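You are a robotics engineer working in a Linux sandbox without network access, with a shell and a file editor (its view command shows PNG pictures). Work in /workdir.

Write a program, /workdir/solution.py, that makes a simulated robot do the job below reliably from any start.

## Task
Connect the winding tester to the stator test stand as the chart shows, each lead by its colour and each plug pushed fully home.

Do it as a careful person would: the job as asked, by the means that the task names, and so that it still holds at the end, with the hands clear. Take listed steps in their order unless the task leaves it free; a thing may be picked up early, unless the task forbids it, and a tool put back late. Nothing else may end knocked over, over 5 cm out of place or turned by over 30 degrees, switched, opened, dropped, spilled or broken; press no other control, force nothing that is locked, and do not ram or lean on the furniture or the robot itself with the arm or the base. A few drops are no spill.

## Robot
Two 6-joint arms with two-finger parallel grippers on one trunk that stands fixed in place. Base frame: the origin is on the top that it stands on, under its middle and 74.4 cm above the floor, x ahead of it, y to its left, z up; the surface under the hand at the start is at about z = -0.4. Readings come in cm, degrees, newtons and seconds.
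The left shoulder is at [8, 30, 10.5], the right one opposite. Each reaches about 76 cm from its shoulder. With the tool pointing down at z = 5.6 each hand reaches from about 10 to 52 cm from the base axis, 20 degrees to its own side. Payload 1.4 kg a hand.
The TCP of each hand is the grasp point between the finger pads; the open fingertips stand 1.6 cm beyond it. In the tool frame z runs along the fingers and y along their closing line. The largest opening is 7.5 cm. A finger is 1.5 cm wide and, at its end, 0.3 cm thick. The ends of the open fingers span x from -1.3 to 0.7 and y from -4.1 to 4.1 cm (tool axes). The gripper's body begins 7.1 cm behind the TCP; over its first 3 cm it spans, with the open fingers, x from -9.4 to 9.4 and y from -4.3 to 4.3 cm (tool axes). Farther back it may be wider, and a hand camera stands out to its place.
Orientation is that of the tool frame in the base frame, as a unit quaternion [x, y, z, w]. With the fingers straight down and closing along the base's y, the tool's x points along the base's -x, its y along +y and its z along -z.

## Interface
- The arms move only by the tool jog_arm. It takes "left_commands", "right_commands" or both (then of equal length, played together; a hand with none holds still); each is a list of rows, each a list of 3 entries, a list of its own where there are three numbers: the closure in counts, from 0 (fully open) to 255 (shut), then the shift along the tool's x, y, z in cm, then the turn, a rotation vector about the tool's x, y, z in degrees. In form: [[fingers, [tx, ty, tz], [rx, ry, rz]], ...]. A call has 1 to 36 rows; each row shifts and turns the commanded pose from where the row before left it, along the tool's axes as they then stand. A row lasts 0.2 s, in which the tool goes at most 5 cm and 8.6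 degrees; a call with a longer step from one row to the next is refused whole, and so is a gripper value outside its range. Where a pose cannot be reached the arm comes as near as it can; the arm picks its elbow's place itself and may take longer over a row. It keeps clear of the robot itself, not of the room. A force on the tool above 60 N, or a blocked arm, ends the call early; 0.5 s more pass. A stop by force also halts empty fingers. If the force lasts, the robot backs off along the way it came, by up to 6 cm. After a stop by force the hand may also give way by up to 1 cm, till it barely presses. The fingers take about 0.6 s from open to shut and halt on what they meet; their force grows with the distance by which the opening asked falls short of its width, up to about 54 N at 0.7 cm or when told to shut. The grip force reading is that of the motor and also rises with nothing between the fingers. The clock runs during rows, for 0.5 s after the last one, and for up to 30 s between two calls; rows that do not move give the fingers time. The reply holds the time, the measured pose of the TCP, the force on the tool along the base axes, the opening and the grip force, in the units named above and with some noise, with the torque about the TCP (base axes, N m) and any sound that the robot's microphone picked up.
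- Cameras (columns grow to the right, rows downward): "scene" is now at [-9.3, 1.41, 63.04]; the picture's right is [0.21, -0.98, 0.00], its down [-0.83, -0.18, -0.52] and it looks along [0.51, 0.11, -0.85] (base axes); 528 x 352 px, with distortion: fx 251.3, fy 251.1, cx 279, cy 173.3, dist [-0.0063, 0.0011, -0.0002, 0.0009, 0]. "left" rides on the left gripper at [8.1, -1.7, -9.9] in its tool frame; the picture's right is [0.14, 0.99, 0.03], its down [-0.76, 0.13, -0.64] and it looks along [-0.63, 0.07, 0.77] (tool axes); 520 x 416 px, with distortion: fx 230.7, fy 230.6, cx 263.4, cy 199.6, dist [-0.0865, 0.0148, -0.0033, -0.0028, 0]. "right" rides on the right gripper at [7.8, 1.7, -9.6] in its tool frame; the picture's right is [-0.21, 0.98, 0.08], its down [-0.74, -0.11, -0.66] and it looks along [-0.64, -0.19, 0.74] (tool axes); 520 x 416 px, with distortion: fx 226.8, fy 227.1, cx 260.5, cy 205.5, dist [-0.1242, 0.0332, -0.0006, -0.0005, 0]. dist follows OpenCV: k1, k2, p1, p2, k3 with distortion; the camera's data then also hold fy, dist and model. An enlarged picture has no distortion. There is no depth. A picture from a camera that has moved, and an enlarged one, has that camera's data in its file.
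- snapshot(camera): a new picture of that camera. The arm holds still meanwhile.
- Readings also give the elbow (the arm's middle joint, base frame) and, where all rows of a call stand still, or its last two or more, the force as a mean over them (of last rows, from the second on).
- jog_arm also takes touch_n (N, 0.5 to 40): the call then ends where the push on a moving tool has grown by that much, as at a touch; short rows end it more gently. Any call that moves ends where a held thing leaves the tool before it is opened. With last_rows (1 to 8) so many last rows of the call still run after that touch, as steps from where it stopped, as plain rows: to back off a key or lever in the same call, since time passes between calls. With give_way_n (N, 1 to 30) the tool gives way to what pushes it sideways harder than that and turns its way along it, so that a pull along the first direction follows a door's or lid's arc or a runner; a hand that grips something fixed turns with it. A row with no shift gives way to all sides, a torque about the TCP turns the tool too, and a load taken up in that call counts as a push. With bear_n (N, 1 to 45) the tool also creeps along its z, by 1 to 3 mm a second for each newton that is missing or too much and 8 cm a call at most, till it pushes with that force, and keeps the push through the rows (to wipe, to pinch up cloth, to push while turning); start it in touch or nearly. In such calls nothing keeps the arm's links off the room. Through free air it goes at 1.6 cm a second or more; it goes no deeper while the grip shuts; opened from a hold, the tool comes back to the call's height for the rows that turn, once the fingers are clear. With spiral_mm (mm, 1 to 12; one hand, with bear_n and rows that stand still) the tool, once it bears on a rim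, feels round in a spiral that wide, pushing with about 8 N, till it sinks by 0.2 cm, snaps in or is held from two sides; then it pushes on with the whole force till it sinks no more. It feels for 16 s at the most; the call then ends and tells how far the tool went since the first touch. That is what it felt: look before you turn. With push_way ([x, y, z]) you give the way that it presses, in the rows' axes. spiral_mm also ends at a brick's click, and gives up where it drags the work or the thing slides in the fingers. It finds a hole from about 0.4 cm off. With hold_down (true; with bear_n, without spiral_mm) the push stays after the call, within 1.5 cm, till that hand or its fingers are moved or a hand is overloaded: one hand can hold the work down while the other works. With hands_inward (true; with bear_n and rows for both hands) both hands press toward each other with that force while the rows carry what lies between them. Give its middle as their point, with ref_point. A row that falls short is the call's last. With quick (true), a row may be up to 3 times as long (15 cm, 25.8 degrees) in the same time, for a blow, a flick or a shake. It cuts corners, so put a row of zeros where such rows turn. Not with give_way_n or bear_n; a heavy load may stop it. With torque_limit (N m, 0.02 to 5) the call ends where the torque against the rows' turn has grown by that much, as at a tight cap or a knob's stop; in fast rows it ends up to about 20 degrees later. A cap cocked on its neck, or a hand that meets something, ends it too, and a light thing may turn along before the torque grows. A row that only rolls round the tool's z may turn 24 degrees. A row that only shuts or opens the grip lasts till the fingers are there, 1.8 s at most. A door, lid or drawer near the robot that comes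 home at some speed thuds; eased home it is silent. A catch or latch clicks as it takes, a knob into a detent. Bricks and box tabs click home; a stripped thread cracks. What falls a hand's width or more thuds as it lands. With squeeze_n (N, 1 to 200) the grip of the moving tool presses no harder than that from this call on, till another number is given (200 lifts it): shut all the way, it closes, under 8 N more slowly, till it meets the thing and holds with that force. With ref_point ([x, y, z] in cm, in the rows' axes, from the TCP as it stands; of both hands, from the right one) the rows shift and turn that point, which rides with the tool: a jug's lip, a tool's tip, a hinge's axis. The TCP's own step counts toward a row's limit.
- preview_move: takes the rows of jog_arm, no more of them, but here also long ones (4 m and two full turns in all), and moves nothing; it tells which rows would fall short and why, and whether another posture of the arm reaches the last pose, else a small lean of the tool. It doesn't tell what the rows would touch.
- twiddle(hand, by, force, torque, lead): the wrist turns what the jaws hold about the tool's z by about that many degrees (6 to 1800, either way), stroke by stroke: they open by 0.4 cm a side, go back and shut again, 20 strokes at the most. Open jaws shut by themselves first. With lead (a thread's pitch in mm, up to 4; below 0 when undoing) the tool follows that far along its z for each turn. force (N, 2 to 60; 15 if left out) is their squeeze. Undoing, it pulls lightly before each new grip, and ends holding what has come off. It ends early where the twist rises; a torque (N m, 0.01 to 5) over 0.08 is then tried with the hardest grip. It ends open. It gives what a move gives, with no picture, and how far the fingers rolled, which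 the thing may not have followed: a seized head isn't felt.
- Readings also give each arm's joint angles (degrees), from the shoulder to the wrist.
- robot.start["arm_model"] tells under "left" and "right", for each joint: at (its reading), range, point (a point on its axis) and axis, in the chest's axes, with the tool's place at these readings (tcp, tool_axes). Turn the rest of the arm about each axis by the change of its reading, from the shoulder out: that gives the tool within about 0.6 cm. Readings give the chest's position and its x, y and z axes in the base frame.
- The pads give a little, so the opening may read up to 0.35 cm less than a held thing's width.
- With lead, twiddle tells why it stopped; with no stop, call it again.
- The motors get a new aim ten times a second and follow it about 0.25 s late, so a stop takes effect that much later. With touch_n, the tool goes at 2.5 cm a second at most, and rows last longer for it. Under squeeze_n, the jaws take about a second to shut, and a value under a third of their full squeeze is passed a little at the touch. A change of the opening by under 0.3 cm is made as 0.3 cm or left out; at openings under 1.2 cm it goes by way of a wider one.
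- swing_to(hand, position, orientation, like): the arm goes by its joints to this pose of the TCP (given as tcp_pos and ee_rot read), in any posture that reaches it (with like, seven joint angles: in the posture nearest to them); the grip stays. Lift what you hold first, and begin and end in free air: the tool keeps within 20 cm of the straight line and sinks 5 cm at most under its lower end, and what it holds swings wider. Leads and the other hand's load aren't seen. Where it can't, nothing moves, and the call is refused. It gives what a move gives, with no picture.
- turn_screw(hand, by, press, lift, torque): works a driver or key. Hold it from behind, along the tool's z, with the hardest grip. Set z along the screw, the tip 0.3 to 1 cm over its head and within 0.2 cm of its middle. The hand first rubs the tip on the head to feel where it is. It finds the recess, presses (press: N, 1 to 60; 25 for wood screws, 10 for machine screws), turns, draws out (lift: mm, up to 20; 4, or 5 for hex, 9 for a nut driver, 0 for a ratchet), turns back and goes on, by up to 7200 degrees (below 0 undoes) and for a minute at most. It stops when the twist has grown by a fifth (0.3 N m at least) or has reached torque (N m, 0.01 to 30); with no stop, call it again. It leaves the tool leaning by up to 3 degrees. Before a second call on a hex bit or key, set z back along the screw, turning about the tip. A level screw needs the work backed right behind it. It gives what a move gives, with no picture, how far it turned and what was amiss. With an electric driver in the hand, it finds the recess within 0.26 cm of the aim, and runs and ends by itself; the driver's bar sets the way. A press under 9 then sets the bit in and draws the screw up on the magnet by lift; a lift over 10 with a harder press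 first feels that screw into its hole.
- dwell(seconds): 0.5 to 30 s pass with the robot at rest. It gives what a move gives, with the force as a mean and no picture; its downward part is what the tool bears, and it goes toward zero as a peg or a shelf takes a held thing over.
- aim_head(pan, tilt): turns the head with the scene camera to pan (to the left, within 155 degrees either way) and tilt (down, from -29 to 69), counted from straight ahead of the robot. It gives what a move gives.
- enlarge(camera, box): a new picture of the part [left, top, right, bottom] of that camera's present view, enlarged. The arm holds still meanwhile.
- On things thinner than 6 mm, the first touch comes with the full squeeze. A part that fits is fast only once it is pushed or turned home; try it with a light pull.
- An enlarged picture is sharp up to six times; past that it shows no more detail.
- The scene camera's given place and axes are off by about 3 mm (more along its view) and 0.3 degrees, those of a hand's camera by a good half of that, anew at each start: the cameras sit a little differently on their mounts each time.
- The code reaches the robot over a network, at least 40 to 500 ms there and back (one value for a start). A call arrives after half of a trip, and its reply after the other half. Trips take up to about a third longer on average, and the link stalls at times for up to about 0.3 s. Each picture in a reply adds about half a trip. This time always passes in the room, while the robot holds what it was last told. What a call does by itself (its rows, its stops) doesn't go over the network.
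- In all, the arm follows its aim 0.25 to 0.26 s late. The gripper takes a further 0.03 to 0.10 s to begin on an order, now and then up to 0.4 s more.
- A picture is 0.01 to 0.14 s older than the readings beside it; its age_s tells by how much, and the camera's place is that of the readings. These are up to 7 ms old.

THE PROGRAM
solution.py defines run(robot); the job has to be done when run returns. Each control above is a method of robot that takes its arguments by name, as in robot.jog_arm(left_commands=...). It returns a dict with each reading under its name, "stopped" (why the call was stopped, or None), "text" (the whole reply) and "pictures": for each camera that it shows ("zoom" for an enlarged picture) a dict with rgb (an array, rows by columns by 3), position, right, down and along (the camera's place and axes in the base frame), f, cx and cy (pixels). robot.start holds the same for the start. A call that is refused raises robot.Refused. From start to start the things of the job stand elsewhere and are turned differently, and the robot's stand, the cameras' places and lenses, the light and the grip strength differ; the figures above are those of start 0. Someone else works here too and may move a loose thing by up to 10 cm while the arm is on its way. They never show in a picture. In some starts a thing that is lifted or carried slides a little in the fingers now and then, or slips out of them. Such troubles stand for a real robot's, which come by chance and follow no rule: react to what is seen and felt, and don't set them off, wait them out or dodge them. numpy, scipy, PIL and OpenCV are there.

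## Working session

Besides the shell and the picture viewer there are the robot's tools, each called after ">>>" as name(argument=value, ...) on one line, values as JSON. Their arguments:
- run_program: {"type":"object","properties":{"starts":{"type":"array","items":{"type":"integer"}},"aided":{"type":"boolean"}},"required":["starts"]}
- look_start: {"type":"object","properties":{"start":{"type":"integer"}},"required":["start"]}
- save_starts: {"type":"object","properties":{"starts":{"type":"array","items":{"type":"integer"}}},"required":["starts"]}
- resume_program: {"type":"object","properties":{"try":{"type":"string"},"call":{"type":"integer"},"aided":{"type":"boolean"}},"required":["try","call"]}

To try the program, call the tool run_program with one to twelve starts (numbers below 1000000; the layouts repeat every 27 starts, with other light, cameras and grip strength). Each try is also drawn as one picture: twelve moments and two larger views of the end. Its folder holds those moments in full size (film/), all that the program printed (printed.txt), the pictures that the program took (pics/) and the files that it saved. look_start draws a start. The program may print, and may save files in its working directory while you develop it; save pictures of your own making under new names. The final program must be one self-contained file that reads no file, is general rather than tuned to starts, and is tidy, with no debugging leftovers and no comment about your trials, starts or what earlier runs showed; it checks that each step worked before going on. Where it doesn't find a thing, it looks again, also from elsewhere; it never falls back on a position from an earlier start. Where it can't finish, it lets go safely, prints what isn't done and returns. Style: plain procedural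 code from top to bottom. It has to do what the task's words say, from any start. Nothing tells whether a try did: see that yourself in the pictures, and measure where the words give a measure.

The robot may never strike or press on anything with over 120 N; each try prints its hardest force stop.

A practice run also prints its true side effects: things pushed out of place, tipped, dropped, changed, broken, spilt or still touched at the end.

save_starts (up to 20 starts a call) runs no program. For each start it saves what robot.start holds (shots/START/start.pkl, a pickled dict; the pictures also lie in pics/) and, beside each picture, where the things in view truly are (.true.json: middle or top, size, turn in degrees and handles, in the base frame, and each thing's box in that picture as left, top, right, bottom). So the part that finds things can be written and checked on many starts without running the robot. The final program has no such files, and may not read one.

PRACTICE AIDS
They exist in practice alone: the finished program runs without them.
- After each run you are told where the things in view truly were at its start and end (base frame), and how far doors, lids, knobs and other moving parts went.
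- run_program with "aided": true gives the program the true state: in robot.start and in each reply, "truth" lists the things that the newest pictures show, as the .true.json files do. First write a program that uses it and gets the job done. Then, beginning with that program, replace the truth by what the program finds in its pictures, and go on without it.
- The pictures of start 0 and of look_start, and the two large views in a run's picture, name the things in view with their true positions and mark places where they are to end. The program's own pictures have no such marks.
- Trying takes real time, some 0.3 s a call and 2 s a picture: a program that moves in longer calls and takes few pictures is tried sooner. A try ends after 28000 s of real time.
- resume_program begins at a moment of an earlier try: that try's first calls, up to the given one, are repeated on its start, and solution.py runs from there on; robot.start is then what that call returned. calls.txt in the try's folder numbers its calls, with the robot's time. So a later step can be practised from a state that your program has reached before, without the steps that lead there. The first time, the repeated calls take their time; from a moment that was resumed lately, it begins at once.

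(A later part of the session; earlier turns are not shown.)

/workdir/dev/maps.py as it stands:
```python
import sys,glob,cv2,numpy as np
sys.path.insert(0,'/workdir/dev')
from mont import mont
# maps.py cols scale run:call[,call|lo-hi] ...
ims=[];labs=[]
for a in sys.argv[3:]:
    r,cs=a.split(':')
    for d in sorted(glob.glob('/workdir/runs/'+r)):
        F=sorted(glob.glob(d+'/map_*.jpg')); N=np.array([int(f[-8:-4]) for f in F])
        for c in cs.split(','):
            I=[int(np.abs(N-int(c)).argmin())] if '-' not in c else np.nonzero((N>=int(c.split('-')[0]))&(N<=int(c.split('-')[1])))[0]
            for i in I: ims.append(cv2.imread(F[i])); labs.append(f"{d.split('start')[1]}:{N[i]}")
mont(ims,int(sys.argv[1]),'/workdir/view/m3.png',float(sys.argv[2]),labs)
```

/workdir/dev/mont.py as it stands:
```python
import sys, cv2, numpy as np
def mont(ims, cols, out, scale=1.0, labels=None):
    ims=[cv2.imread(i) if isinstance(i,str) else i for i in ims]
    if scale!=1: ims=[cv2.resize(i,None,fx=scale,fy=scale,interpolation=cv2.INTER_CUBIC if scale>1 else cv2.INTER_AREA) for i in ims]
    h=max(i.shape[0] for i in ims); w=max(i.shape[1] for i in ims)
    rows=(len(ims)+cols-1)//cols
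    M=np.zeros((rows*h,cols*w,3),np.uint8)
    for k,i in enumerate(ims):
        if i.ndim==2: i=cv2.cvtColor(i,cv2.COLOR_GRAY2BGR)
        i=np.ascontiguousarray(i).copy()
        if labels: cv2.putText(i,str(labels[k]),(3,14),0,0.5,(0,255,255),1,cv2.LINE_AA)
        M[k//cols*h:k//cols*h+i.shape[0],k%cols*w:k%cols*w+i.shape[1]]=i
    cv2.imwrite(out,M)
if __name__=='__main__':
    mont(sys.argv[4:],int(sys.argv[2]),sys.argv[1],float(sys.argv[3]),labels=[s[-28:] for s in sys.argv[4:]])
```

>>> run_program(starts=[27,28,29,30,32,34,8,36,38,40,42,43])

```text
start 27: the program ran to its end; ended at 1559 s after 976 calls; force stops 1, the hardest at 545 N; side effects: none; picture: runs/035_start27/film.png
truly, at the start (base frame, cm): red test lead middle [29.7, -1.4, -0.1]; red plug middle [34.5, 23.6, 0.3], turned -147.0 degrees; red plug middle [26.2, -25.5, 0.3], turned -160.0 degrees; yellow test lead middle [20.8, 9.6, -0.1]; yellow plug middle [22.6, 35.0, 0.3], turned -153.0 degrees; yellow plug middle [21.7, -16.2, 0.3], turned -83.0 degrees; blue test lead middle [39.3, 8.9, -0.1]; blue plug middle [42.8, 34.1, 0.3], turned -36.0 degrees; blue plug middle [37.0, -16.8, 0.3], turned -58.0 degrees; black test lead middle [24.6, 2.0, -0.1]; black plug middle [28.8, 26.3, 0.3], turned -88.0 degrees; black plug middle [14.0, -19.6, 0.3], turned -178.0 degrees; green test lead middle [33.9, -6.0, 0.0]; green plug middle [43.9, 18.0, 0.3], turned -142.0 degrees; green plug middle [28.9, -30.7, 0.3], turned -26.0 degrees; stator test stand middle [46.5, -19.6, 6.7], turned -96.0 degrees
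truly, at the end (base frame, cm): red test lead middle [34.8, 5.6, 1.0]; red plug middle [47.7, 21.8, 3.5], turned -101.0 degrees; red plug middle [39.3, -14.5, 3.5], turned 100.0 degrees; yellow test lead middle [33.4, 1.2, 1.9]; yellow plug middle [46.3, 17.7, 3.5], turned -91.0 degrees; yellow plug middle [38.9, -18.8, 3.5], turned 107.0 degrees; blue test lead middle [33.6, -2.9, 1.3]; blue plug middle [45.1, 13.6, 3.5], turned -100.0 degrees; blue plug middle [38.4, -23.0, 3.5], turned 103.0 degrees; black test lead middle [32.1, -7.5, 1.1]; black plug middle [43.7, 9.5, 3.5], turned -100.0 degrees; black plug middle [38.0, -27.3, 3.5], turned -116.0 degrees; green test lead middle [32.9, -6.3, 2.3]; green plug middle [42.5, 5.4, 3.5], turned -95.0 degrees; green plug middle [39.7, -10.3, 3.5], turned 63.0 degrees; phase separator middle [22.7, 54.8, 4.6], turned -98.0 degrees

start 28: the program ran to its end; ended at 2730 s after 1305 calls; force stops 0; side effects: none; picture: runs/035_start28/film.png
truly, at the start (base frame, cm): red test lead middle [35.4, 7.8, -0.4]; red plug middle [36.5, 33.4, -0.2], turned -49.0 degrees; red plug middle [37.5, -15.7, -0.1], turned -46.0 degrees; yellow test lead middle [25.4, -1.7, -0.6]; yellow plug middle [16.6, 21.1, -0.2], turned -32.0 degrees; yellow plug middle [28.0, -26.0, -0.2], turned -51.0 degrees; blue test lead middle [41.2, -7.3, -0.6]; blue plug middle [36.1, 18.2, -0.2], turned -6.0 degrees; blue plug middle [46.4, -32.9, -0.2], turned 4.0 degrees; black test lead middle [30.2, 5.9, -0.6]; black plug middle [21.4, 29.8, -0.2], turned -108.0 degrees; black plug middle [32.4, -18.8, -0.2], turned 83.0 degrees; green test lead middle [47.8, 3.7, -0.6]; green plug middle [50.2, 29.6, -0.2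], turned 82.0 degrees; green plug middle [45.6, -22.3, -0.2], turned 67.0 degrees; winding tester middle [48.3, 10.4, 4.8], turned -83.0 degrees
truly, at the end (base frame, cm): red test lead middle [35.6, 2.2, 0.6]; red plug middle [43.5, 19.9, 2.9], turned 85.0 degrees; red plug middle [47.4, -11.6, 2.9], turned 107.0 degrees; yellow test lead middle [34.7, -1.8, 1.0]; yellow plug middle [43.5, 15.7, 2.9], turned -75.0 degrees; yellow plug middle [48.1, -15.7, 2.9], turned -164.0 degrees; blue test lead middle [36.4, -6.4, 1.6]; blue plug middle [43.5, 11.5, 2.9], turned -90.0 degrees; blue plug middle [48.8, -19.9, 2.9], turned 157.0 degrees; black test lead middle [35.7, -9.3, 0.8]; black plug middle [43.5, 7.4, 2.9], turned -64.0 degrees; black plug middle [49.5, -24.0, 2.9], turned 109.0 degrees; green test lead middle [36.1, -0.4, 1.1]; green plug middle [43.5, 3.2, 3.0], turned 90.0 degrees; green plug middle [46.7, -7.5, 3.0], turned 103.0 degrees; phase separator middle [21.1, 50.3, 4.1], turned -81.0 degrees

start 29: the program ran to its end; ended at 1505 s after 837 calls; force stops 0; side effects: none; picture: runs/035_start29/film.png
truly, at the start (base frame, cm): red test lead middle [31.5, 12.8, 0.3]; red plug middle [29.0, 36.9, 0.6], turned -93.0 degrees; red plug middle [28.0, -11.4, 0.5], turned -13.0 degrees; yellow test lead middle [23.1, -2.8, 0.1]; yellow plug middle [20.8, 22.6, 0.5], turned -42.0 degrees; yellow plug middle [19.7, -28.6, 0.5], turned 135.0 degrees; blue test lead middle [39.9, -7.4, 0.1]; blue plug middle [45.6, 16.4, 0.5], turned -70.0 degrees; blue plug middle [35.1, -32.7, 0.5], turned 60.0 degrees; black test lead middle [24.8, 13.8, 0.2]; black plug middle [37.0, 36.8, 0.5], turned -170.0 degrees; black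 plug middle [12.6, -9.2, 0.5], turned -11.0 degrees; green test lead middle [38.3, -1.0, 0.2]; green plug middle [39.0, 23.3, 0.5], turned -45.0 degrees; green plug middle [27.3, -20.1, 0.5], turned -30.0 degrees; stator test stand middle [47.5, -15.2, 6.7], turned -97.0 degrees
truly, at the end (base frame, cm): red test lead middle [34.0, 12.9, 0.7]; red plug middle [49.9, 23.8, 3.6], turned -96.0 degrees; red plug middle [22.5, -9.0, 0.5], turned -57.0 degrees; yellow test lead middle [27.7, -5.0, 0.1]; yellow plug middle [21.2, 18.2, 0.5], turned -174.0 degrees; yellow plug middle [19.8, -28.3, 0.5], turned -14.0 degrees; blue test lead middle [35.5, 2.3, 1.2]; blue plug middle [48.2, 15.7, 3.6], turned 67.0 degrees; blue plug middle [39.3, -18.0, 3.6], turned -90.0 degrees; black test lead middle [33.0, -2.2, 1.6]; black plug middle [47.2, 11.7, 3.6], turned -55.0 degrees; black plug middle [38.6, -22.1, 3.6], turned -108.0 degrees; green test lead middle [37.3, -1.4, 1.2]; green plug middle [46.4, 7.6, 3.6], turned -87.0 degrees; green plug middle [41.3, -5.7, 3.6], turned 82.0 degrees; phase separator middle [38.2, 58.4, 4.3], turned -105.0 degrees
Not done: the red lead is not home in the stand.
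Not done: the yellow lead is not home in the tester.
Not done: the yellow lead is not home in the stand.
Not done: the black lead is not home in the stand.

start 30: the program ran to its end; ended at 780 s after 797 calls; force stops 0; side effects: none; picture: runs/035_start30/film.png
truly, at the start (base frame, cm): red test lead middle [22.2, -11.5, 0.2]; red plug middle [30.1, 12.4, 0.6], turned 171.0 degrees; red plug middle [27.6, -33.9, 0.6], turned 180.0 degrees; yellow test lead middle [16.5, -14.5, 0.4]; yellow plug middle [11.5, 10.0, 0.6], turned 7.0 degrees; blue test lead middle [43.9, -17.8, 0.2]; blue plug middle [40.7, 8.2, 0.6], turned 134.0 degrees; blue plug middle [47.2, -43.8, 0.6], turned 89.0 degrees; black test lead middle [19.0, -3.0, 0.2]; black plug middle [20.0, 22.9, 0.6], turned 151.0 degrees; black plug middle [18.3, -28.4, 0.6], turned -154.0 degrees; green test lead middle [35.3, -5.0, 0.2]; green plug middle [39.3, 19.5, 0.6], turned 52.0 degrees; green plug middle [32.6, -30.1, 0.6], turned -40.0 degrees; stator test stand middle [48.1, -24.2, 7.3], turned -89.0 degrees; phase separator middle [27.6, 44.3, 4.5], turned -91.0 degrees
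truly, at the end (base frame, cm): red test lead middle [22.2, -11.3, 0.2]; red plug middle [30.1, 12.4, 0.6], turned 152.0 degrees; red plug middle [27.6, -34.5, 0.6], turned -80.0 degrees; yellow test lead middle [14.3, -14.3, 0.3]; yellow plug middle [26.0, -6.4, 0.6], turned -16.0 degrees; yellow plug middle [19.9, -35.8, 0.6], turned 152.0 degrees; blue test lead middle [39.2, -20.5, 0.4]; blue plug middle [41.5, 4.0, 0.6], turned -3.0 degrees; blue plug middle [28.1, -40.3, 0.7], turned -178.0 degrees; black test lead middle [19.0, -3.0, 0.2]; black plug middle [20.0, 22.9, 0.6], turned 156.0 degrees; black plug middle [17.9, -28.5, 0.6], turned 161.0 degrees; green test lead middle [30.2, -3.6, 0.3]; green plug middle [32.2, 20.2, 0.6], turned -13.0 degrees; green plug middle [32.1, -29.0, 0.6], turned 79.0 degrees; phase separator middle [27.6, 44.3, 4.5], turned -91.0 degrees
Not done: the red lead is not home in the tester.
Not done: the red lead is not home in the stand.
Not done: the yellow lead is not home in the tester.
Not done: the yellow lead is not home in the stand.
Not done: the blue lead is not home in the tester.
Not done: the blue lead is not home in the stand.
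Not done: the black lead is not home in the tester.
Not done: the black lead is not home in the stand.
Not done: the green lead is not home in the tester.
Not done: the green lead is not home in the stand.

start 32: the program ran to its end; ended at 1996 s after 1059 calls; force stops 0; side effects: none; picture: runs/035_start32/film.png
truly, at the start (base frame, cm): red test lead middle [28.8, 17.7, -0.3]; red plug middle [28.9, 41.3, 0.2], turned -64.0 degrees; red plug middle [28.6, -8.3, -0.1], turned 1.0 degrees; yellow test lead middle [24.1, 12.0, -0.6]; yellow plug middle [18.5, -12.5, -0.1], turned 50.0 degrees; blue test lead middle [41.4, 13.7, -0.6]; blue plug middle [45.9, 39.5, -0.1], turned -155.0 degrees; blue plug middle [37.1, -12.1, -0.1], turned -28.0 degrees; black test lead middle [28.4, 12.7, -0.6]; black plug middle [34.8, 36.6, -0.1], turned 150.0 degrees; black plug middle [24.9, -12.6, -0.1], turned 3.0 degrees; green test lead middle [34.6, 3.9, -0.6]; green plug middle [37.5, 26.9, -0.1], turned -78.0 degrees; green plug middle [28.7, -19.3, -0.1], turned -76.0 degrees; winding tester middle [52.6, 21.0, 4.7], turned -100.0 degrees; stator test stand middle [49.0, -12.3, 6.4], turned -93.0 degrees
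truly, at the end (base frame, cm): red test lead middle [34.7, 12.3, 0.4]; red plug middle [37.7, 34.8, 0.2], turned -42.0 degrees; red plug middle [44.1, -7.3, 3.1], turned 81.0 degrees; yellow test lead middle [24.0, 12.0, -0.6]; yellow plug middle [19.5, 37.1, -0.1], turned 141.0 degrees; yellow plug middle [18.5, -12.6, -0.1], turned 58.0 degrees; blue test lead middle [39.3, 4.4, 2.0]; blue plug middle [45.0, 22.4, 3.1], turned -92.0 degrees; blue plug middle [42.4, -15.9, 3.1], turned -104.0 degrees; black test lead middle [35.1, -0.2, 0.6]; black plug middle [44.2, 18.0, 3.1], turned -88.0 degrees; black plug middle [41.7, -20.3, 3.1], turned 93.0 degrees; green test lead middle [30.9, 6.1, 0.9]; green plug middle [43.4, 13.7, 3.1], turned 59.0 degrees; green plug middle [45.0, -3.0, 3.1], turned 93.0 degrees; phase separator middle [26.5, 65.8, 4.2], turned -99.0 degrees
Not done: the red lead is not home in the tester.
Not done: the yellow lead is not home in the tester.
Not done: the yellow lead is not home in the stand.

start 34: the program ran to its end; ended at 1776 s after 1089 calls; force stops 0; side effects: none; picture: runs/035_start34/film.png
truly, at the start (base frame, cm): red test lead middle [31.2, 9.1, -0.6]; red plug middle [36.8, 33.7, -0.2], turned 39.0 degrees; red plug middle [28.5, -16.5, -0.2], turned -124.0 degrees; yellow test lead middle [24.4, -1.0, -0.6]; yellow plug middle [25.4, 24.8, -0.2], turned 155.0 degrees; yellow plug middle [22.4, -26.5, -0.2], turned -178.0 degrees; blue test lead middle [39.7, 10.1, -0.6]; blue plug middle [44.5, 35.6, -0.2], turned -21.0 degrees; blue plug middle [36.4, -15.5, -0.2], turned -87.0 degrees; black test lead middle [18.2, 16.1, -0.6]; black plug middle [28.3, 37.7, -0.2], turned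 -69.0 degrees; black plug middle [16.5, -7.7, -0.2], turned -139.0 degrees; green test lead middle [35.9, -2.6, -0.5]; green plug middle [36.5, 22.9, -0.2], turned 78.0 degrees; green plug middle [35.1, -25.7, -0.2], turned -5.0 degrees; winding tester middle [51.8, 17.5, 4.3], turned -100.0 degrees
truly, at the end (base frame, cm): red test lead middle [33.1, 11.2, 0.6]; red plug middle [45.0, 26.7, 2.8], turned -88.0 degrees; red plug middle [41.8, -7.4, 2.8], turned 91.0 degrees; yellow test lead middle [24.9, 2.6, 0.0]; yellow plug middle [27.9, 24.5, -0.2], turned -97.0 degrees; yellow plug middle [41.2, -11.4, 2.8], turned 95.0 degrees; blue test lead middle [32.4, 3.6, 0.6]; blue plug middle [43.9, 18.6, 2.8], turned -92.0 degrees; blue plug middle [40.6, -15.4, 2.8], turned -144.0 degrees; black test lead middle [31.4, -0.3, 0.9]; black plug middle [43.4, 14.6, 2.8], turned -91.0 degrees; black plug middle [40.0, -19.5, 2.8], turned 92.0 degrees; green test lead middle [32.5, 2.2, 1.1]; green plug middle [42.8, 10.5, 2.8], turned 33.0 degrees; green plug middle [42.4, -3.3, 2.8], turned -105.0 degrees; phase separator middle [29.4, 61.9, 3.6], turned -102.0 degrees
Not done: the yellow lead is not home in the tester.
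Not done: the black lead is not home in the stand.

start 8: the program ran to its end; ended at 2168 s after 1253 calls; force stops 0; side effects: none; picture: runs/035_start8/film.png
truly, at the start (base frame, cm): red test lead middle [30.9, 1.4, 0.0]; red plug middle [38.0, 26.5, 0.4], turned 152.0 degrees; red plug middle [22.6, -23.4, 0.7], turned -20.0 degrees; yellow test lead middle [19.9, 6.7, -0.1]; yellow plug middle [31.3, 25.4, 0.4], turned -82.0 degrees; yellow plug middle [13.2, -16.4, 0.4], turned -97.0 degrees; blue test lead middle [34.2, -7.2, -0.1]; blue plug middle [42.6, 15.9, 0.4], turned 180.0 degrees; blue plug middle [28.0, -31.7, 0.4], turned -121.0 degrees; black test lead middle [27.6, -4.2, -0.1]; black plug middle [31.9, 21.5, 0.4], turned 120.0 degrees; black plug middle [19.2, -28.8, 0.4], turned 76.0 degrees; green test lead middle [30.3, -6.9, 0.0]; green plug middle [36.8, 18.4, 0.4], turned 138.0 degrees; green plug middle [25.5, -32.0, 0.4], turned -83.0 degrees; stator test stand middle [45.1, -21.8, 6.9], turned -110.0 degrees
truly, at the end (base frame, cm): red test lead middle [31.5, 2.1, 1.7]; red plug middle [44.0, 16.9, 3.6], turned 77.0 degrees; red plug middle [39.6, -15.2, 3.6], turned 119.0 degrees; yellow test lead middle [29.5, -1.1, 1.7]; yellow plug middle [43.5, 12.5, 3.6], turned -94.0 degrees; yellow plug middle [38.4, -19.4, 3.6], turned 173.0 degrees; blue test lead middle [29.8, -4.1, 1.3]; blue plug middle [42.9, 8.2, 3.6], turned 70.0 degrees; blue plug middle [37.1, -23.6, 3.6], turned 75.0 degrees; black test lead middle [29.5, -7.2, 1.9]; black plug middle [42.2, 3.9, 3.6], turned -90.0 degrees; black plug middle [35.6, -27.6, 3.6], turned -117.0 degrees; green test lead middle [32.9, -2.3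, 1.7]; green plug middle [41.6, -0.4, 3.6], turned -98.0 degrees; green plug middle [41.0, -11.1, 3.6], turned 73.0 degrees; phase separator middle [26.0, 53.4, 4.4], turned -102.0 degrees

start 36: the program ran to its end; ended at 2080 s after 1221 calls; force stops 0; side effects: none; picture: runs/035_start36/film.png
truly, at the start (base frame, cm): red test lead middle [34.9, -3.5, 0.2]; red plug middle [30.8, 21.6, 0.6], turned -133.0 degrees; red plug middle [41.2, -28.6, 0.6], turned -79.0 degrees; yellow test lead middle [33.6, -18.3, 0.1]; yellow plug middle [22.8, 5.3, 0.6], turned -123.0 degrees; yellow plug middle [48.5, -37.4, 0.6], turned 32.0 degrees; blue test lead middle [41.5, 4.6, 0.1]; blue plug middle [38.0, 30.2, 0.6], turned -93.0 degrees; blue plug middle [47.8, -18.9, 0.6], turned 7.0 degrees; black test lead middle [22.2, 2.1, 0.1]; black plug middle [15.6, 27.2, 0.6], turned 115.0 degrees; black plug middle [32.7, -21.8, 0.6], turned 143.0 degrees; green test lead middle [38.9, -2.6, 0.1]; green plug middle [34.6, 22.8, 0.6], turned -61.0 degrees; green plug middle [43.2, -26.7, 0.6], turned 179.0 degrees; winding tester middle [49.1, 12.2, 5.4], turned -76.0 degrees
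truly, at the end (base frame, cm): red test lead middle [34.1, -0.8, 1.4]; red plug middle [41.5, 18.9, 3.8], turned -53.0 degrees; red plug middle [45.9, -12.3, 3.8], turned 113.0 degrees; yellow test lead middle [34.6, -4.8, 1.4]; yellow plug middle [42.3, 14.6, 3.8], turned -73.0 degrees; yellow plug middle [46.9, -16.5, 3.8], turned -79.0 degrees; blue test lead middle [36.7, -2.1, 4.2]; blue plug middle [43.4, 10.5, 3.8], turned -50.0 degrees; blue plug middle [36.1, -26.2, 0.6], turned -4.0 degrees; black test lead middle [35.6, -11.2, 1.5]; black plug middle [44.4, 6.3, 3.8], turned -69.0 degrees; black plug middle [49.2, -24.8, 3.8], turned 115.0 degrees; green test lead middle [34.4, -4.6, 1.8]; green plug middle [45.4, 2.1, 3.8], turned -59.0 degrees; green plug middle [44.8, -8.1, 3.8], turned 106.0 degrees; phase separator middle [16.4, 49.6, 4.6], turned -77.0 degrees
Not done: the blue lead is not home in the stand.
Not done: the blue lead is not home in the tester.

start 38: the simulator could not run this start; take another

start 40: the simulator could not run this start; take another

start 42: the program ran to its end; ended at 1428 s after 1002 calls; force stops 0; side effects: none; picture: runs/035_start42/film.png
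truly, at the start (base frame, cm): red test lead middle [35.8, -15.2, -0.1]; red plug middle [45.7, 8.7, 0.2], turned -163.0 degrees; red plug middle [27.2, -39.8, 0.2], turned 29.0 degrees; yellow test lead middle [16.2, 7.0, -0.2]; yellow plug middle [24.3, 27.7, 0.2], turned -167.0 degrees; yellow plug middle [20.3, -16.6, 0.2], turned -52.0 degrees; blue test lead middle [39.7, 2.1, -0.2]; blue plug middle [40.2, 28.1, 0.2], turned -141.0 degrees; blue plug middle [38.8, -23.9, 0.2], turned -21.0 degrees; black test lead middle [30.5, 0.2, -0.2]; black plug middle [27.1, 24.6, 0.2], turned -71.0 degrees; black plug middle [28.3, -23.6, 0.2], turned -118.0 degrees; green test lead middle [36.8, -2.5, 0.1]; green plug middle [43.0, 20.3, 0.3], turned -119.0 degrees; green plug middle [35.6, -27.5, 0.2], turned -83.0 degrees; stator test stand middle [50.5, -24.7, 6.5], turned -76.0 degrees
truly, at the end (base frame, cm): red test lead middle [38.9, -3.0, 1.1]; red plug middle [48.7, 16.2, 3.3], turned -102.0 degrees; red plug middle [42.4, -22.4, 3.3], turned 112.0 degrees; yellow test lead middle [12.1, 7.7, -0.2]; yellow plug middle [24.4, 27.9, 0.2], turned 173.0 degrees; yellow plug middle [18.6, -12.5, 0.2], turned 64.0 degrees; blue test lead middle [33.5, 2.7, 1.0]; blue plug middle [38.0, 24.6, 0.2], turned 34.0 degrees; blue plug middle [20.8, -17.0, 0.2], turned 164.0 degrees; black test lead middle [30.3, -19.2, 0.5]; black plug middle [33.2, -1.8, 0.3], turned 164.0 degrees; black plug middle [45.5, -34.5, 3.3], turned 118.0 degrees; green test lead middle [31.1, -6.7, 1.1]; green plug middle [44.2, 0.3, 3.3], turned -97.0 degrees; green plug middle [41.3, -18.4, 3.3], turned 127.0 degrees; phase separator middle [29.0, 50.7, 4.1], turned -96.0 degrees
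Not done: the yellow lead is not home in the tester.
Not done: the yellow lead is not home in the stand.
Not done: the blue lead is not home in the tester.
Not done: the blue lead is not home in the stand.
Not done: the black lead is not home in the tester.

start 43: the program ran to its end; ended at 2239 s after 1246 calls; force stops 0; side effects: none; picture: runs/035_start43/film.png
truly, at the start (base frame, cm): red test lead middle [38.8, -13.5, -0.1]; red plug middle [38.9, 11.7, 0.2], turned -122.0 degrees; red plug middle [41.9, -39.1, 0.2], turned -30.0 degrees; yellow test lead middle [18.8, -5.7, -0.2]; yellow plug middle [16.6, 19.9, 0.2], turned -47.0 degrees; yellow plug middle [17.9, -31.1, 0.2], turned -149.0 degrees; blue test lead middle [31.7, -0.9, -0.2]; blue plug middle [23.2, 22.6, 0.2], turned -27.0 degrees; blue plug middle [34.4, -25.9, 0.2], turned -62.0 degrees; black test lead middle [23.7, -2.8, -0.1]; black plug middle [11.6, 18.6, 0.2], turned -168.0 degrees; black plug middle [27.7, -25.9, 0.2], turned -52.0 degrees; green test lead middle [39.1, -1.6, -0.2]; green plug middle [36.1, 24.0, 0.2], turned -175.0 degrees; green plug middle [42.1, -27.0, 0.2], turned -74.0 degrees; stator test stand middle [50.4, -20.4, 6.5], turned -73.0 degrees
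truly, at the end (base frame, cm): red test lead middle [36.5, -3.8, 1.0]; red plug middle [47.1, 15.5, 3.3], turned -71.0 degrees; red plug middle [42.0, -18.6, 3.3], turned -78.0 degrees; yellow test lead middle [35.1, -6.5, 1.1]; yellow plug middle [47.1, 11.2, 3.3], turned -49.0 degrees; yellow plug middle [43.2, -22.6, 3.3], turned 120.0 degrees; blue test lead middle [36.1, -10.7, 1.1]; blue plug middle [47.5, 7.0, 3.3], turned -66.0 degrees; blue plug middle [44.5, -26.6, 3.3], turned -142.0 degrees; black test lead middle [36.5, -15.0, 1.4]; black plug middle [47.6, 2.8, 3.4], turned -85.0 degrees; black plug middle [45.8, -30.7, 3.3], turned 121.0 degrees; green test lead middle [37.3, -7.5, 1.2]; green plug middle [47.8, -1.4, 3.4], turned -89.0 degrees; green plug middle [40.8, -14.6, 3.4], turned 107.0 degrees; phase separator middle [21.6, 49.5, 4.2], turned -84.0 degrees
Not done: the yellow lead is not home in the tester.
```

```bash
cd /workdir; python3 dev/sum.py 035
```

```text
## 8 [10/10 t:0.0,0.0,-0 s:0.6,-0.2,2] | 64 blu>s rrfw <105:slid 10 0.30> hold@10 s18 | 164 blu>t llfw SETB | 211 blu>t lldi s10 | 266 red>t lldi s8 | 321 red>s llfw <464:laid> SETB(l37f10) | 487 red>s lldi hold@6 s8 | 568 gre>t rrfw TF0.30@579 SETB | 595 gre>s llfw hold@6 s12 | 691 gre>t rrfw <702:slip -2.90> SETB | 732 gre>t rrfw <741:slip -3.10> <766:not held> <766:laid> SETB | 790 gre>t rrdi s8 | 845 bla>t llfw <865:the arm can't take that pose from th> <869:SNAG [-0 3 -6 8 -0 -0.]> <871:SNAG [-0 3 -4 5 -0 0.]> <873:SNAG [-0 3 -5 6 -1 0.]> SETB | 891 bla>t lldi s14 | 946 bla>s rrfl <957:laid> | 979 bla>s rrfw <1019:slid 6 0.30> hold@6 s14 | 1074 yel>t lldi s16 | 1128 yel>s lrfw <1142:laid> | 1166 yel>s rrfw hold s12 END 1253 2163s
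## 27 [10/10 t:0.0,0.0,-0 s:0.0,0.0,-0] | 64 gre>t llfw s8 | 128 gre>s rlfw <140:laid> | 162 gre>s lldi s8 | 215 blu>t lldi s10 | 272 blu>s rrfw <303:not held> <303:laid> SETB | 325 blu>s rrdi s8 | 374 red>s lldi s16 | 438 red>t llfw s8 | 507 bla>t llfw s10 | 576 bla>s lrfw <589:laid> | 610 bla>s rrdi s8 | 665 yel>t llfw s6 | 729 yel>s rrfw <739:slip -3.30> <740:heard: thud> <740:  limit at 545 N (the readings are f> SETB | 758 yel>s rrfw <768:slip -4.90> <770:SNAG [ 2 -1 0 1 -6 2.]> <777:SNAG [ 2 -0 -1 -0 -7 1.]> <781: the held thing left the tool; the c> SETB | 803 yel>s rrfw <814:slip -6.70> <822:SNAG [ 1 -0 -3 -3 -7 -2.]> SETB | 845 yel>s rrfw <856:slip 5.00> <862:SNAG [ 2 -0 -2 -0 -7 -1.]> SETB | 877 TUG yellow left 26. -7. 1. <887:tugged 0.18> | 900 yel>s rrfw <911:slip -3.50> s12 END 976 1554s
## 28 [10/10 s:0.0,-0.0,0 t:2.5,1.9,-7] | 55 FREE green left <71:braced True> | 104 FREE green right <118:braced True> | 195 blu>s rrdi <236:beside 12> <241:laid> SETB(l3f1) | 267 blu>s rrdi s8 | 312 blu>t llfw <321:slip -3.70> <337:the arm can't take that pose from th> <341:SNAG [-0 3 -4 5 -0 1.]> <343:SNAG [ 0 3 -5 6 0 1.]> SETB | 359 blu>t lldi <378:not held> <378:laid> SETB | 402 blu>t llfw TF0.00@413 SETB | 425 TUG blue left 27. -7. 1. <435:tugged 0.23> | 450 red>t lldi <486:slid 8 1.10> hold@8 <498:slid 6 0.30> s6 | 526 red>s rrfw s8 | 591 gre>t rrdi hold s8 | 665 gre>s lldi s8 | 725 bla>t llfw hold s6 | 809 bla>s rrfw s6 | 879 yel>s rrfw <901:the arm can't take that pose from th> <913:not held> <913:laid> SETB | 942 yel>s rrfw <962:the arm can't take that pose from th> <966:SNAG [ 1 4 -4 5 1 1.]> SETB | 986 yel>s rrdi s8 | 1039 yel>t llfw TF0.00@1049 SETB | 1063 yel>t rlfw <1076:laid> | 1100 yel>t lldi hold s8 | 1172 blu>t lldi <1185:laid> | 1204 blu>t lldi <1216:laid>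 | 1235 blu>t lldi hold s6 END 1305 2721s
## 29 [7/10 t:0.0,0.0,-0 s:-0.2,0.4,-2] | 64 blu>s rrfw s6 | 125 blu>t llfw TF0.00@136 SETB | 150 blu>t llfw <180:the arm can't take that pose from th> <185:SNAG [ 1 0 -1 5 -1 1.]> SETB | 202 blu>t lldi s8 | 257 gre>t lldi s6 | 307 gre>s llfw s6 | 384 bla>t lldi s6 | 434 bla>s rrfl <447:laid> | 478 bla>s rrfw SETB | 515 bla>s rrdi s6 | 573 red>t lldi <594:not held> <594:laid> SETB | 621 red>t lldi s6 | 669 red>s llfw <680:slip -3.50> SETB <711:CAME OUT black stand None> <717:no way black 1> | 717 TUG black right 34. -21. 1. <722:tugged 0.07> SETB <739:no way black 1> | 739 TUG black right 33. -17. 1. <745:SNAG [ 2 -0 -1 1 -8 1.]> <747:tugged 0.18> SETB <764:no way black 1> | 764 TUG black right 33. -17. 1. <769:tugged 0.07> SETB | 780 TUG black left 29. -9. 1. <788:SNAG [-0 -1 3 6 1 0.]> <790:tugged 0.25> | 803 red>s llfw SETB END 837 1497s
## 30 [0/10 t:0.0,0.0,0 s:0.0,0.0,0] | 64 blu>s rrfw SETB <117:follow FAILED > | 127 blu>s rrfw <137:slip 2.80> <138:SNAG [-2 0 -1 1 5 -1.]> <154:SNAG [ 0 -2 -2 5 3 -1.]> SETB <186:follow FAILED > | 196 blu>s rrfw SETB <249:follow FAILED > | 259 blu>s rrdi <271:laid> <273:SNAG [-0 -1 0 6 4 0.]> SETB <306:follow FAILED > | 312 TUG blue left 33. -38. 1. <338:follow FAILED > | 348 gre>t rrdi <371:not held> <371:laid> SETB <413:follow FAILED > | 423 gre>s rrfw TF0.00@434 SETB <464:follow FAILED > | 477 yel>t llfl <490:laid> <528:follow FAILED > | 541 yel>t llfw <588:beside 6> <593:laid> SETB(l4f1) <631:follow FAILED > | 641 gre>s rrfw TF0.00@652 SETB <682:follow FAILED > | 692 gre>t rrfw <713:the arm can't take that pose from th> <717:SNAG [ 0 2 -5 7 0 0.]> <719:SNAG [ 0 1 -6 7 -0 0.]> SETB <751:follow FAILED > | 757 TUG green right 32. -21. 1. <762:tugged 0.00> <791:follow FAILED > END 797 768s
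## 32 [7/10 t:0.0,0.0,0 s:2.1,0.1,-8] | 64 blu>t llfw s8 | 129 blu>s rrfl <142:laid> | 166 blu>s rrfl <178:laid> | 200 blu>s rrfw SETB | 239 blu>s rrfw <248:slip -2.90> <265:the arm can't take that pose from th> <269:SNAG [ 0 1 -6 8 0 0.]> <271:SNAG [-0 1 -4 6 -0 0.]> <273:SNAG [-0 1 -4 5 -0 -0.]> SETB | 289 blu>s rrfw SETB | 333 blu>s rrfw s6 | 400 gre>t lldi s6 | 453 gre>s llfw <515:slid 21 0.60> hold@21 <530:NO PANEL {'cal>  FALSE last@6(1.63) SETB(l2f1) | 556 AGAIN green stand <582:NO PANEL {'cal>  FALSE last@None(None) SETB(l8f0) | 595 AGAIN green stand <615:NO PANEL {'cal>  FALSE last@None(None) SETB(l5f0) | 628 AGAIN green stand <652:slid 6 0.70> hold@6 s6 | 694 bla>t lldi s6 | 745 bla>s rrfl <758:laid> | 780 bla>s rrdi hold s6 | 852 red>s lldi hold s8 | 928 red>t llfw <940:SNAG [ 1 -6 -1 4 2 1.]> SETB | 956 red>t llfl <969:laid> | 991 red>t lldi TFunseen@993 SETB | 1004 red>t llfw <1036:not held> <1036:laid> SETB END 1059 1988s
## 34 [9/10 t:-0.7,-0.1,2 s:0.0,-0.0,0] | 64 blu>t llfw SETB | 102 gre>t llfw s10 | 166 gre>s llfw SETB | 203 gre>s rlfw <215:laid> | 236 gre>s lldi s8 | 291 blu>t lldi s8 | 346 blu>s rrfw <377:not held> <377:laid> SETB | 398 blu>s rrdi s10 | 450 red>t lldi s10 | 505 red>s lldi s14 | 565 bla>t lldi s8 | 617 bla>s rrfw SETB | 667 bla>s rrfw SETB | 706 bla>s rrfw SETB | 745 bla>s rrfw s10 | 812 yel>s rrfw <842:not held> <842:laid> SETB | 865 yel>s rrdi s12 <922:CAME OUT black stand None> | 929 bla>s rrfl TFunseen@931 SETB | 940 TUG black right 34. -17. 1. <945:tugged 0.09> | 958 yel>t lldi <1063:beside 10> <1068:laid> SETB(l23f9) END 1089 1772s
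## 36 [9/10 s:0.0,0.0,-0 t:1.8,0.1,-1] | 63 blu>t llfw s8 <126:no way blue 1> | 126 TUG blue right 42. -11. 1. <136:tugged 0.27> SETB | 149 blu>s rrfw <184:not held> <184:laid> SETB | 209 blu>s rrdi <242:beside 6> <247:laid> SETB(l4f1) | 271 blu>s rrdi <290:not held> <290:laid> SETB | 310 TUG blue left 26. -11. 1. <320:tugged 0.21> | 335 yel>s rrdi s8 | 384 yel>t llfl <395:slip 4.40> <399:laid> | 423 yel>t llfw s18 | 497 gre>t rrfw s6 | 564 gre>s rlfw <577:laid> | 598 gre>s llfw TFunseen@600 SETB | 611 gre>s rlfw <624:laid> | 645 gre>s llfw <656:slip -3.50> s10 | 713 red>s rrdi TF0.00@724 SETB | 740 red>s rrfw s6 | 803 red>t llfw SETB | 843 red>t llfw s8 | 905 bla>t rrdi s8 | 958 bla>s rrdi s6 | 1012 blu>s rrfl <1023:slip -3.30> <1027:laid> <1049:CAME OUT blue tester 0.49> | 1049 AGAIN blue tester hold@21 <1115:slid 24 0.70>  FALSE last@24(1.14) SETB(l7f0) | 1141 AGAIN blue tester <1167:slid 14 0.50> hold@14 <1195:slid 24 0.70>  FALSE last@24(1.15) SETB(l4f0) END 1221 2075s
## 38 [6/10 t:0.0,0.0,0 s:0.7,1.1,-6] | 64 gre>t lldi s10 | 121 gre>s lldi s14 | 189 red>t lldi s10 | 244 red>s rrfw SETB | 288 red>s rrdi <301:laid> | 325 red>s rrfw <337:laid> | 360 red>s rrdi <373:laid> SETB | 397 red>s rrfw SETB | 439 red>s rrdi <470:slid 6 0.30> hold@6 s10 | 516 blu>t llfw <563:beside 6> <568:laid> SETB(l3f1) | 593 blu>t lldi s12 | 652 blu>s rrfl TF0.23@663 SETB | 677 blu>s rrfl TF0.23@688 SETB | 702 blu>s lrfw TF0.25@713 SETB | 725 TUG blue right 38. -1. 1. <735:tugged 0.21> | 750 bla>t lldi s12 | 808 bla>s rrfl <820:laid>
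## 40 [6/10 t:0.0,0.0,0 s:0.0,0.0,-0] | 64 blu>s rrdi s16 | 125 blu>t llfw <169:beside 6> <174:laid> SETB(l2f1) | 197 blu>t lldi s10 | 245 bla>t lldi s10 | 296 bla>s rrfw SETB | 336 bla>s rrdi s8 | 396 gre>t rrdi <448:beside 6> <453:laid> SETB(l9f3) | 479 gre>t lldi s12 | 536 gre>s lldi <559:not held> <559:laid> SETB | 584 gre>s lldi s10
## 42 [5/10 t:0.0,0.0,0 s:0.0,0.0,-0] | 62 red>s rrfw s8 | 126 red>t llfw s8 | 195 gre>t lldi s8 | 250 gre>s rrfw SETB | 287 gre>s rrdi s8 | 342 blu>t llfw <390:beside 8> <395:laid> SETB(l3f1) | 420 blu>t lldi <457:beside 6> <462:laid> SETB(l4f1) | 490 blu>t lldi <522:beside 6> <527:laid> SETB(l2f1) | 550 blu>t llfw <597:beside 10> <602:laid> SETB(l3f1) | 622 TUG blue right 35. -14. 1. <630:tugged 0.21> | 645 bla>s rrdi s8 | 699 bla>t llfl <712:laid> | 740 bla>t llfw <751:slip -5.70> SETB | 780 bla>t llfw <790:slip -5.70> <885:laid> SETB(l22f10) <912:no way black 1> | 912 TUG black left 31. -5. 1. <917:tugged 1.33> SETB | 930 bla>t llfw <961:not held> <961:laid> SETB | 981 TUG black left 25. -11. 1. <991:tugged 0.28> END 1002 1424s
## 43 [9/10 t:4.7,-0.2,-5 s:0.0,0.0,0] | 62 red>s rrfw s12 | 129 red>t llfw <161:not held> <161:laid> SETB | 181 red>t lldi s10 | 238 gre>s rrdi s8 | 295 gre>t rrdi s10 | 350 blu>s rrdi <389:beside 6> <394:laid> SETB(l4f1) | 423 blu>s rrdi s16 | 481 blu>t llfw <501:the left forearm leant on something,> <502:the left forearm leant on something,> <503:the left forearm leant on something,> <525:slid 6 1.20> hold@6 <541:slid 10 0.70>  FALSE last@10(1.25) SETB(l2f1) | 567 AGAIN blue tester hold <597:slid 10 0.40>  FALSE last@10(1.47) SETB(l3f0) | 623 AGAIN blue tester hold s6 | 684 bla>s rrfw s21 | 765 bla>t rrfw hold <826:slid 8 0.30>  FALSE last@8(1.28) SETB(l3f1) | 852 AGAIN black tester hold s6 | 916 yel>s rrfw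 <965:beside 6> <970:laid> SETB(l3f1) | 996 yel>s rrdi s10 | 1053 yel>t rlfw <1064:NO SPOT> <1064:laid> SETB | 1081 yel>t llfl <1094:laid> | 1117 yel>t lldi hold <1164:slid 8 0.80>  FALSE last@8(1.29) SETB(l4f1) | 1190 AGAIN yellow tester hold <1220:slid 8 0.70>  FALSE last@8(1.28) SETB(l4f0) END 1246 2234s
```

```bash
cd /workdir; cat dev/f.sh; dev/f.sh 035_start27 729 745 | cut -c1-230
```

```text
#!/bin/bash
awk -F'[[ ]' -v a=$2 -v b=$3 '{if ($0 ~ /^\[[0-9]+ /) c=$2+0} c>=a && c<=b' runs/$1/log.txt | grep -vE "settle|hold |hands|seat|follow [ts]${4:+|$4}" | sed -E 's/  +/ /g; s/np.float64//g; s/ [0-9]+s\]/]/; s/\. / /g' | cut -c1-170
[729] == PLUG yellow stand right right fwd
[729] travel right 1.59 0 19.00 [ 29.94 -16.28 7.04]
[730] drive r 14 q [ 15 -2 122 58 76 98.] lead [ 0.94 0.27 1.09 -0.66 -1.14 1.1 ] tcp [29.62, -15.5, 7.17] F [1.2, -1.0, 2.1] w 3.56
[731] sight yellow 2.00 0 0 off [-0.3 -0.22 0.3 ] [0.74 0.35 4.01] 0.68
[731] sight yellow 2.00 30 0 off [-0.33 -0.21 0.38] [0.76 1.14 3.5 ] 0.80
[732] drive r 5 q [ 15 0 126 52 76 96.] lead [ 0.71 0.83 0.67 -0.55 -0.93 -0.53] tcp [29.27, -15.07, 4.55] F [-0.7, -0.4, 2.0] w 3.56
[733] drive r 5 q [ 15 1 126 52 76 96.] lead [ 0.26 0.3 0.37 0.01 -0.02 0.09] tcp [29.25, -15.13, 4.29] F [-0.9, -0.6, 1.5] w 3.56
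[734] sight yellow 0.80 0 0 off [ 0.06 0.01 -0.08] [ 1.9 1.31 -0.5 ] 0.82
[735] drive r 7 q [ 15 4 129 46 76 96.] lead [ 0.2 0.14 1.17 -0.45 -0.93 0.34] tcp [29.5, -15.01, 2.03] F [0.2, -0.3, 2.5] w 2.56
[736] drive r 5 q [ 15 3 130 46 76 96.] lead [ 0.17 0 0.82 -0.01 -1.01 0.01] tcp [29.28, -15.07, 1.89] F [1.8, -0.7, 1.4] w 2.56
[737] drive r 5 q [ 15 3 130 46 76 96.] lead [ 0.22 -0.07 0.38 -0.04 -0.99 0.1 ] tcp [29.29, -15.09, 1.89] F [-1.0, -0.2, 0.1] w 2.56
[738] sight yellow 0.50 0 0 off [-0 0 0.08] [7.44 1.72 1.61] 0.87
[738] rel [-0.03 0.06 0.15] -13.62 [-1.0, -0.2, 0.1]
[739] drive r 4 q [ 15 4 130 46 76 96.] lead [ 0.38 -0.07 0.37 -0.05 -0.53 0.1 ] tcp [29.29, -15.04, 1.95] F [0.7, -0.3, 1.4] w 1.40
[739] !! slip -3.30
[740] SAYS heard: thud
[740] SAYS stopped in row 3 (right hand): the force on the tool passed its limit at 545 N (the readings are from after the stop); the commanded pose is now the measured o
[740] STOPPED right stopped in row 3 (right hand): the force on the tool passed its limit at 545 N (the readings are from after the stop); the commanded pose is now the m
[741] drive r 3 q [ 15 -4 121 45 52 98.] lead [ 0.46 0.63 -0.35 2.32 3.59 0.48] tcp [31.99, -8.92, 14.19] F [-1.1, 0.6, -3.1] w 0.00
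[742] drive r 2 q [ 15 -6 117 52 52 97.] lead [ 0.86 0.45 -0.19 1.87 3.72 0.96] tcp [31.47, -9.18, 16.85] F [-1.0, 1.3, -2.2] w 0.00
[743] drive r 4 q [ 15 -6 117 53 52 97.] lead [0.91 0.43 0.01 0.68 3.69 1.36] tcp [31.19, -9.28, 16.82] F [-2.4, 1.8, -2.4] w 2.59
[743] SETBACK yellow
[744] drive l 7 q [-31 -23 94 73 89 2.] lead [ 0.43 0.28 -0.71 0.72 0.75 0.59] tcp [26.3, 41.65, 26.0] F [-2.6, 0.6, -5.1] w 2.56
[745] drive l 7 q [-38 -30 101 67 83 -5.] lead [-0.63 -0.33 0.51 -0.86 -0.88 -0.51] tcp [25.08, 42.61, 26.2] F [2.2, 0.0, 2.9] w 2.56
[745] gauge left [-0.1 -0.03 -0.1 -0.07 -0.06 0.04] [0.53 0.3 0.61 0.79 0.81 0.55]
[745] travel right 3.91 0 15.75 [ 26 -42 25.]
```

```bash
cd /workdir && cat dev/pics.py; python3 dev/pics.py runs/035_start27 4 0.75 732 736 739 761; ls runs/035_start27/map_07*
```

```text
import sys,glob,os
sys.path.insert(0,'/workdir/dev')
from mont import mont
import cv2,numpy as np
# pics.py run cols scale call call ... (r suffix: turn by 180)
d=sys.argv[1]
calls=[int(l.split()[0]) for l in open(d+'/calls.txt') if 'snap' in l or 'enl' in l]
F=sorted([f for f in glob.glob(d+'/pics/*.png') if not os.path.basename(f).startswith('000_')],key=lambda f:int(os.path.basename(f).split('_')[0]))
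ims=[];labs=[]
for a in sys.argv[4:]:
    r=a.endswith('r'); a=a.rstrip('r'); lo,hi=(map(int,a.split('-')) if '-' in a else (int(a),int(a)))
    for c in calls:
        if lo<=c<=hi and calls.index(c)<len(F):
            im=cv2.imread(F[calls.index(c)]); im=(255*(im/255)**.75).astype(np.uint8); ims.append(im[::-1,::-1] if r else im); labs.append(c)
mont(ims,int(sys.argv[2]),'/workdir/view/m2.png',float(sys.argv[3]),labs)
runs/035_start27/map_0727.jpg
runs/035_start27/map_0756.jpg
runs/035_start27/map_0796.jpgTraceback (most recent call last):
  File "/workdir/dev/pics.py", line 15, in <module>
    mont(ims,int(sys.argv[2]),'/workdir/view/m2.png',float(sys.argv[3]),labs)
    ~~~~^^^^^^^^^^^^^^^^^^^^^^^^^^^^^^^^^^^^^^^^^^^^^^^^^^^^^^^^^^^^^^^^^^^^^
  File "/workdir/dev/mont.py", line 5, in mont
    h=max(i.shape[0] for i in ims); w=max(i.shape[1] for i in ims)
ValueError: max() iterable argument is empty
```

```bash
cd /workdir && grep -E "^\s*(739|740|741) " runs/035_start27/calls.txt | cut -c1-900; grep "^\[740 " runs/035_start27/log.txt | cut -c1-600; python3 dev/pics.py runs/035_start27 4 0.75 731 734r 738r 760; python3 dev/maps.py 2 0.7 035_start27:727,756
```

```text
739 1033.8 s jog_arm
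740 1035.3 s jog_arm
741 1036.8 s jog_arm
[740 1035s] SAYS heard: thud
[740 1035s] SAYS stopped in row 3 (right hand): the force on the tool passed its limit at 545 N (the readings are from after the stop); the commanded pose is now the measured one
[740 1035s] STOPPED right stopped in row 3 (right hand): the force on the tool passed its limit at 545 N (the readings are from after the stop); the commanded pose is now the measured one
```

View /workdir/view/m2.png

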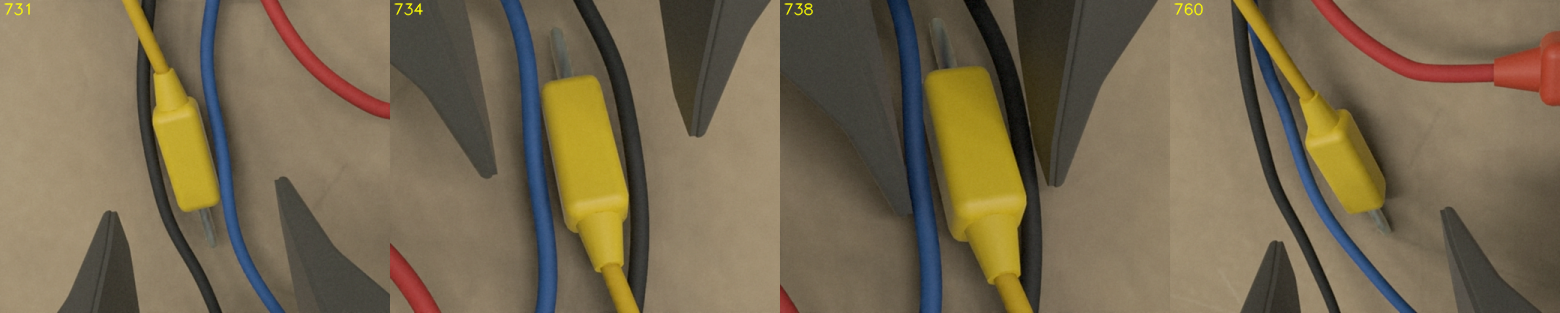

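View /workdir/view/m3.png

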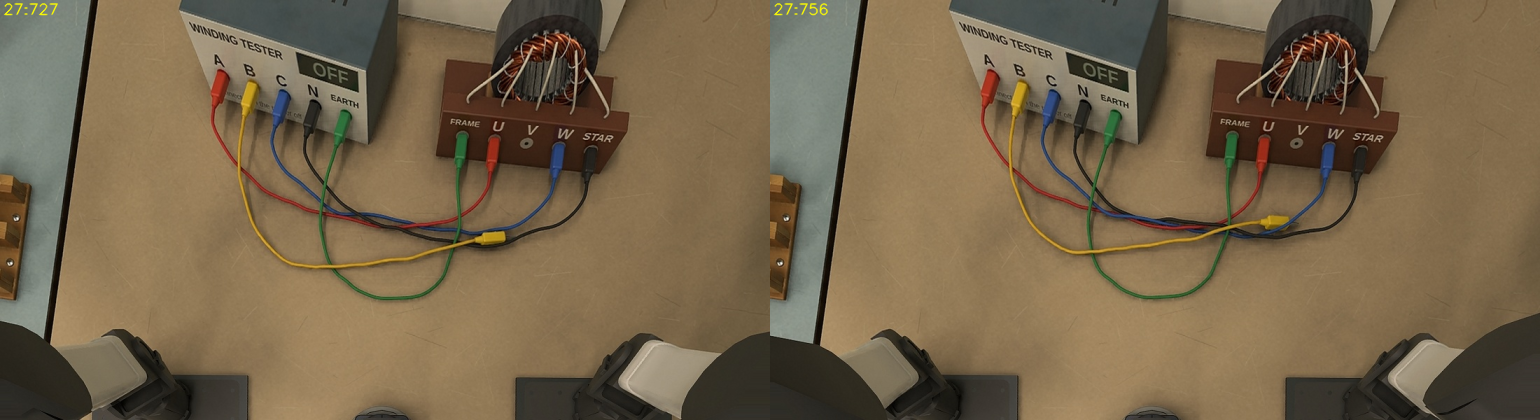

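```bash
cd /workdir && cat > dev/hs.py <<'EOF'
import sys,glob,re
# held checks that failed
for d in sorted(glob.glob(f'/workdir/runs/{sys.argv[1]}_start*'),key=lambda d:int(d.split('start')[1])):
    L=[re.sub(r'\s+',' ',l) for l in open(d+'/log.txt') if ' drive ' not in l]; o=[]; n=0
    for i,l in enumerate(L):
        m=re.match(r'\[(\d+) \d+s\] held (\w+) \[(.*?)\] (\S+)',l)
        if m:
            n+=1; q=float(m[4]); s=re.search(r'sits (\w+) (\S+) (\S+) (\S+)',L[i+2]); piv=any('parted' in x for x in L[i-3:i])
            ok=s and (s[1]=='True' or m[2]=='black') and -.9<float(s[2])<.7 and float(s[3])<.6 and abs(float(s[4]))<10
            if not ok: o.append(f"{m[1]}{'P' if piv else ''} {m[2][:3]} q{q} "+(f"{s[1][0]} a{s[2]} u{s[3]} p{float(s[4]):.0f}" if s else ''))
    print(d.split('start')[1],n,' | '.join(o))
EOF
python3 dev/hs.py 035
```

```text
8 21 196P blu q0.71 T a-1.27 u-0.19 p-1 | 719P gre q0.05  | 766 gre q0.74 F a-0.78 u-0.52 p-4
27 17 303 blu q0.74 T a-0.93 u0.17 p2
28 19 340P blu q0.26  | 378 blu q0.73 T a-0.00 u0.67 p1 | 913 yel q0.86 T a-1.19 u0.21 p1
29 14 183P blu q0.73 T a-1.11 u-0.15 p-0 | 594 red q0.45 T a-1.41 u0.63 p7 | 694P red q0.13  | 826P red q0.14 
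30 7 88P blu q0.13  | 218P blu q0.21  | 371 gre q0.83 T a0.03 u0.68 p-1 | 716P gre q0.55 T a-1.09 u0.16 p-0
32 15 224P blu q0.67 T a0.75 u-0.38 p6 | 318P blu q0.64 T a-0.98 u0.11 p1 | 1036 red q0.67 F a-0.83 u-0.64 p2
34 21 87P blu q0.04  | 188P gre q0.22 F a0.20 u0.48 p-0 | 377 blu q0.68 F a-0.32 u0.02 p1 | 652P bla q0.44 T a0.81 u-0.14 p-1 | 691P bla q0.56 T a1.46 u-0.18 p-1 | 730P bla q0.54 T a0.97 u-0.11 p-0 | 842 yel q0.73 F a0.05 u-0.01 p2
36 20 184 blu q0.59 T a-1.05 u0.06 p-2 | 290 blu q0.64 T a-0.91 u0.28 p2 | 828P red q0.57 T a-1.33 u0.20 p2
38 10 273P red q0.17  | 419P red q0.38 
40 11 321P bla q0.47 T a1.10 u-0.15 p1 | 559 gre q0.81 F a-0.08 u0.05 p-0
42 19 272P gre q0.46 F a0.07 u-0.13 p0 | 765P bla q0.56 T a0.85 u0.03 p-0 | 961 bla q0.65 T a0.72 u0.01 p1
43 19 161 red q0.73 T a-1.00 u0.06 p1
```

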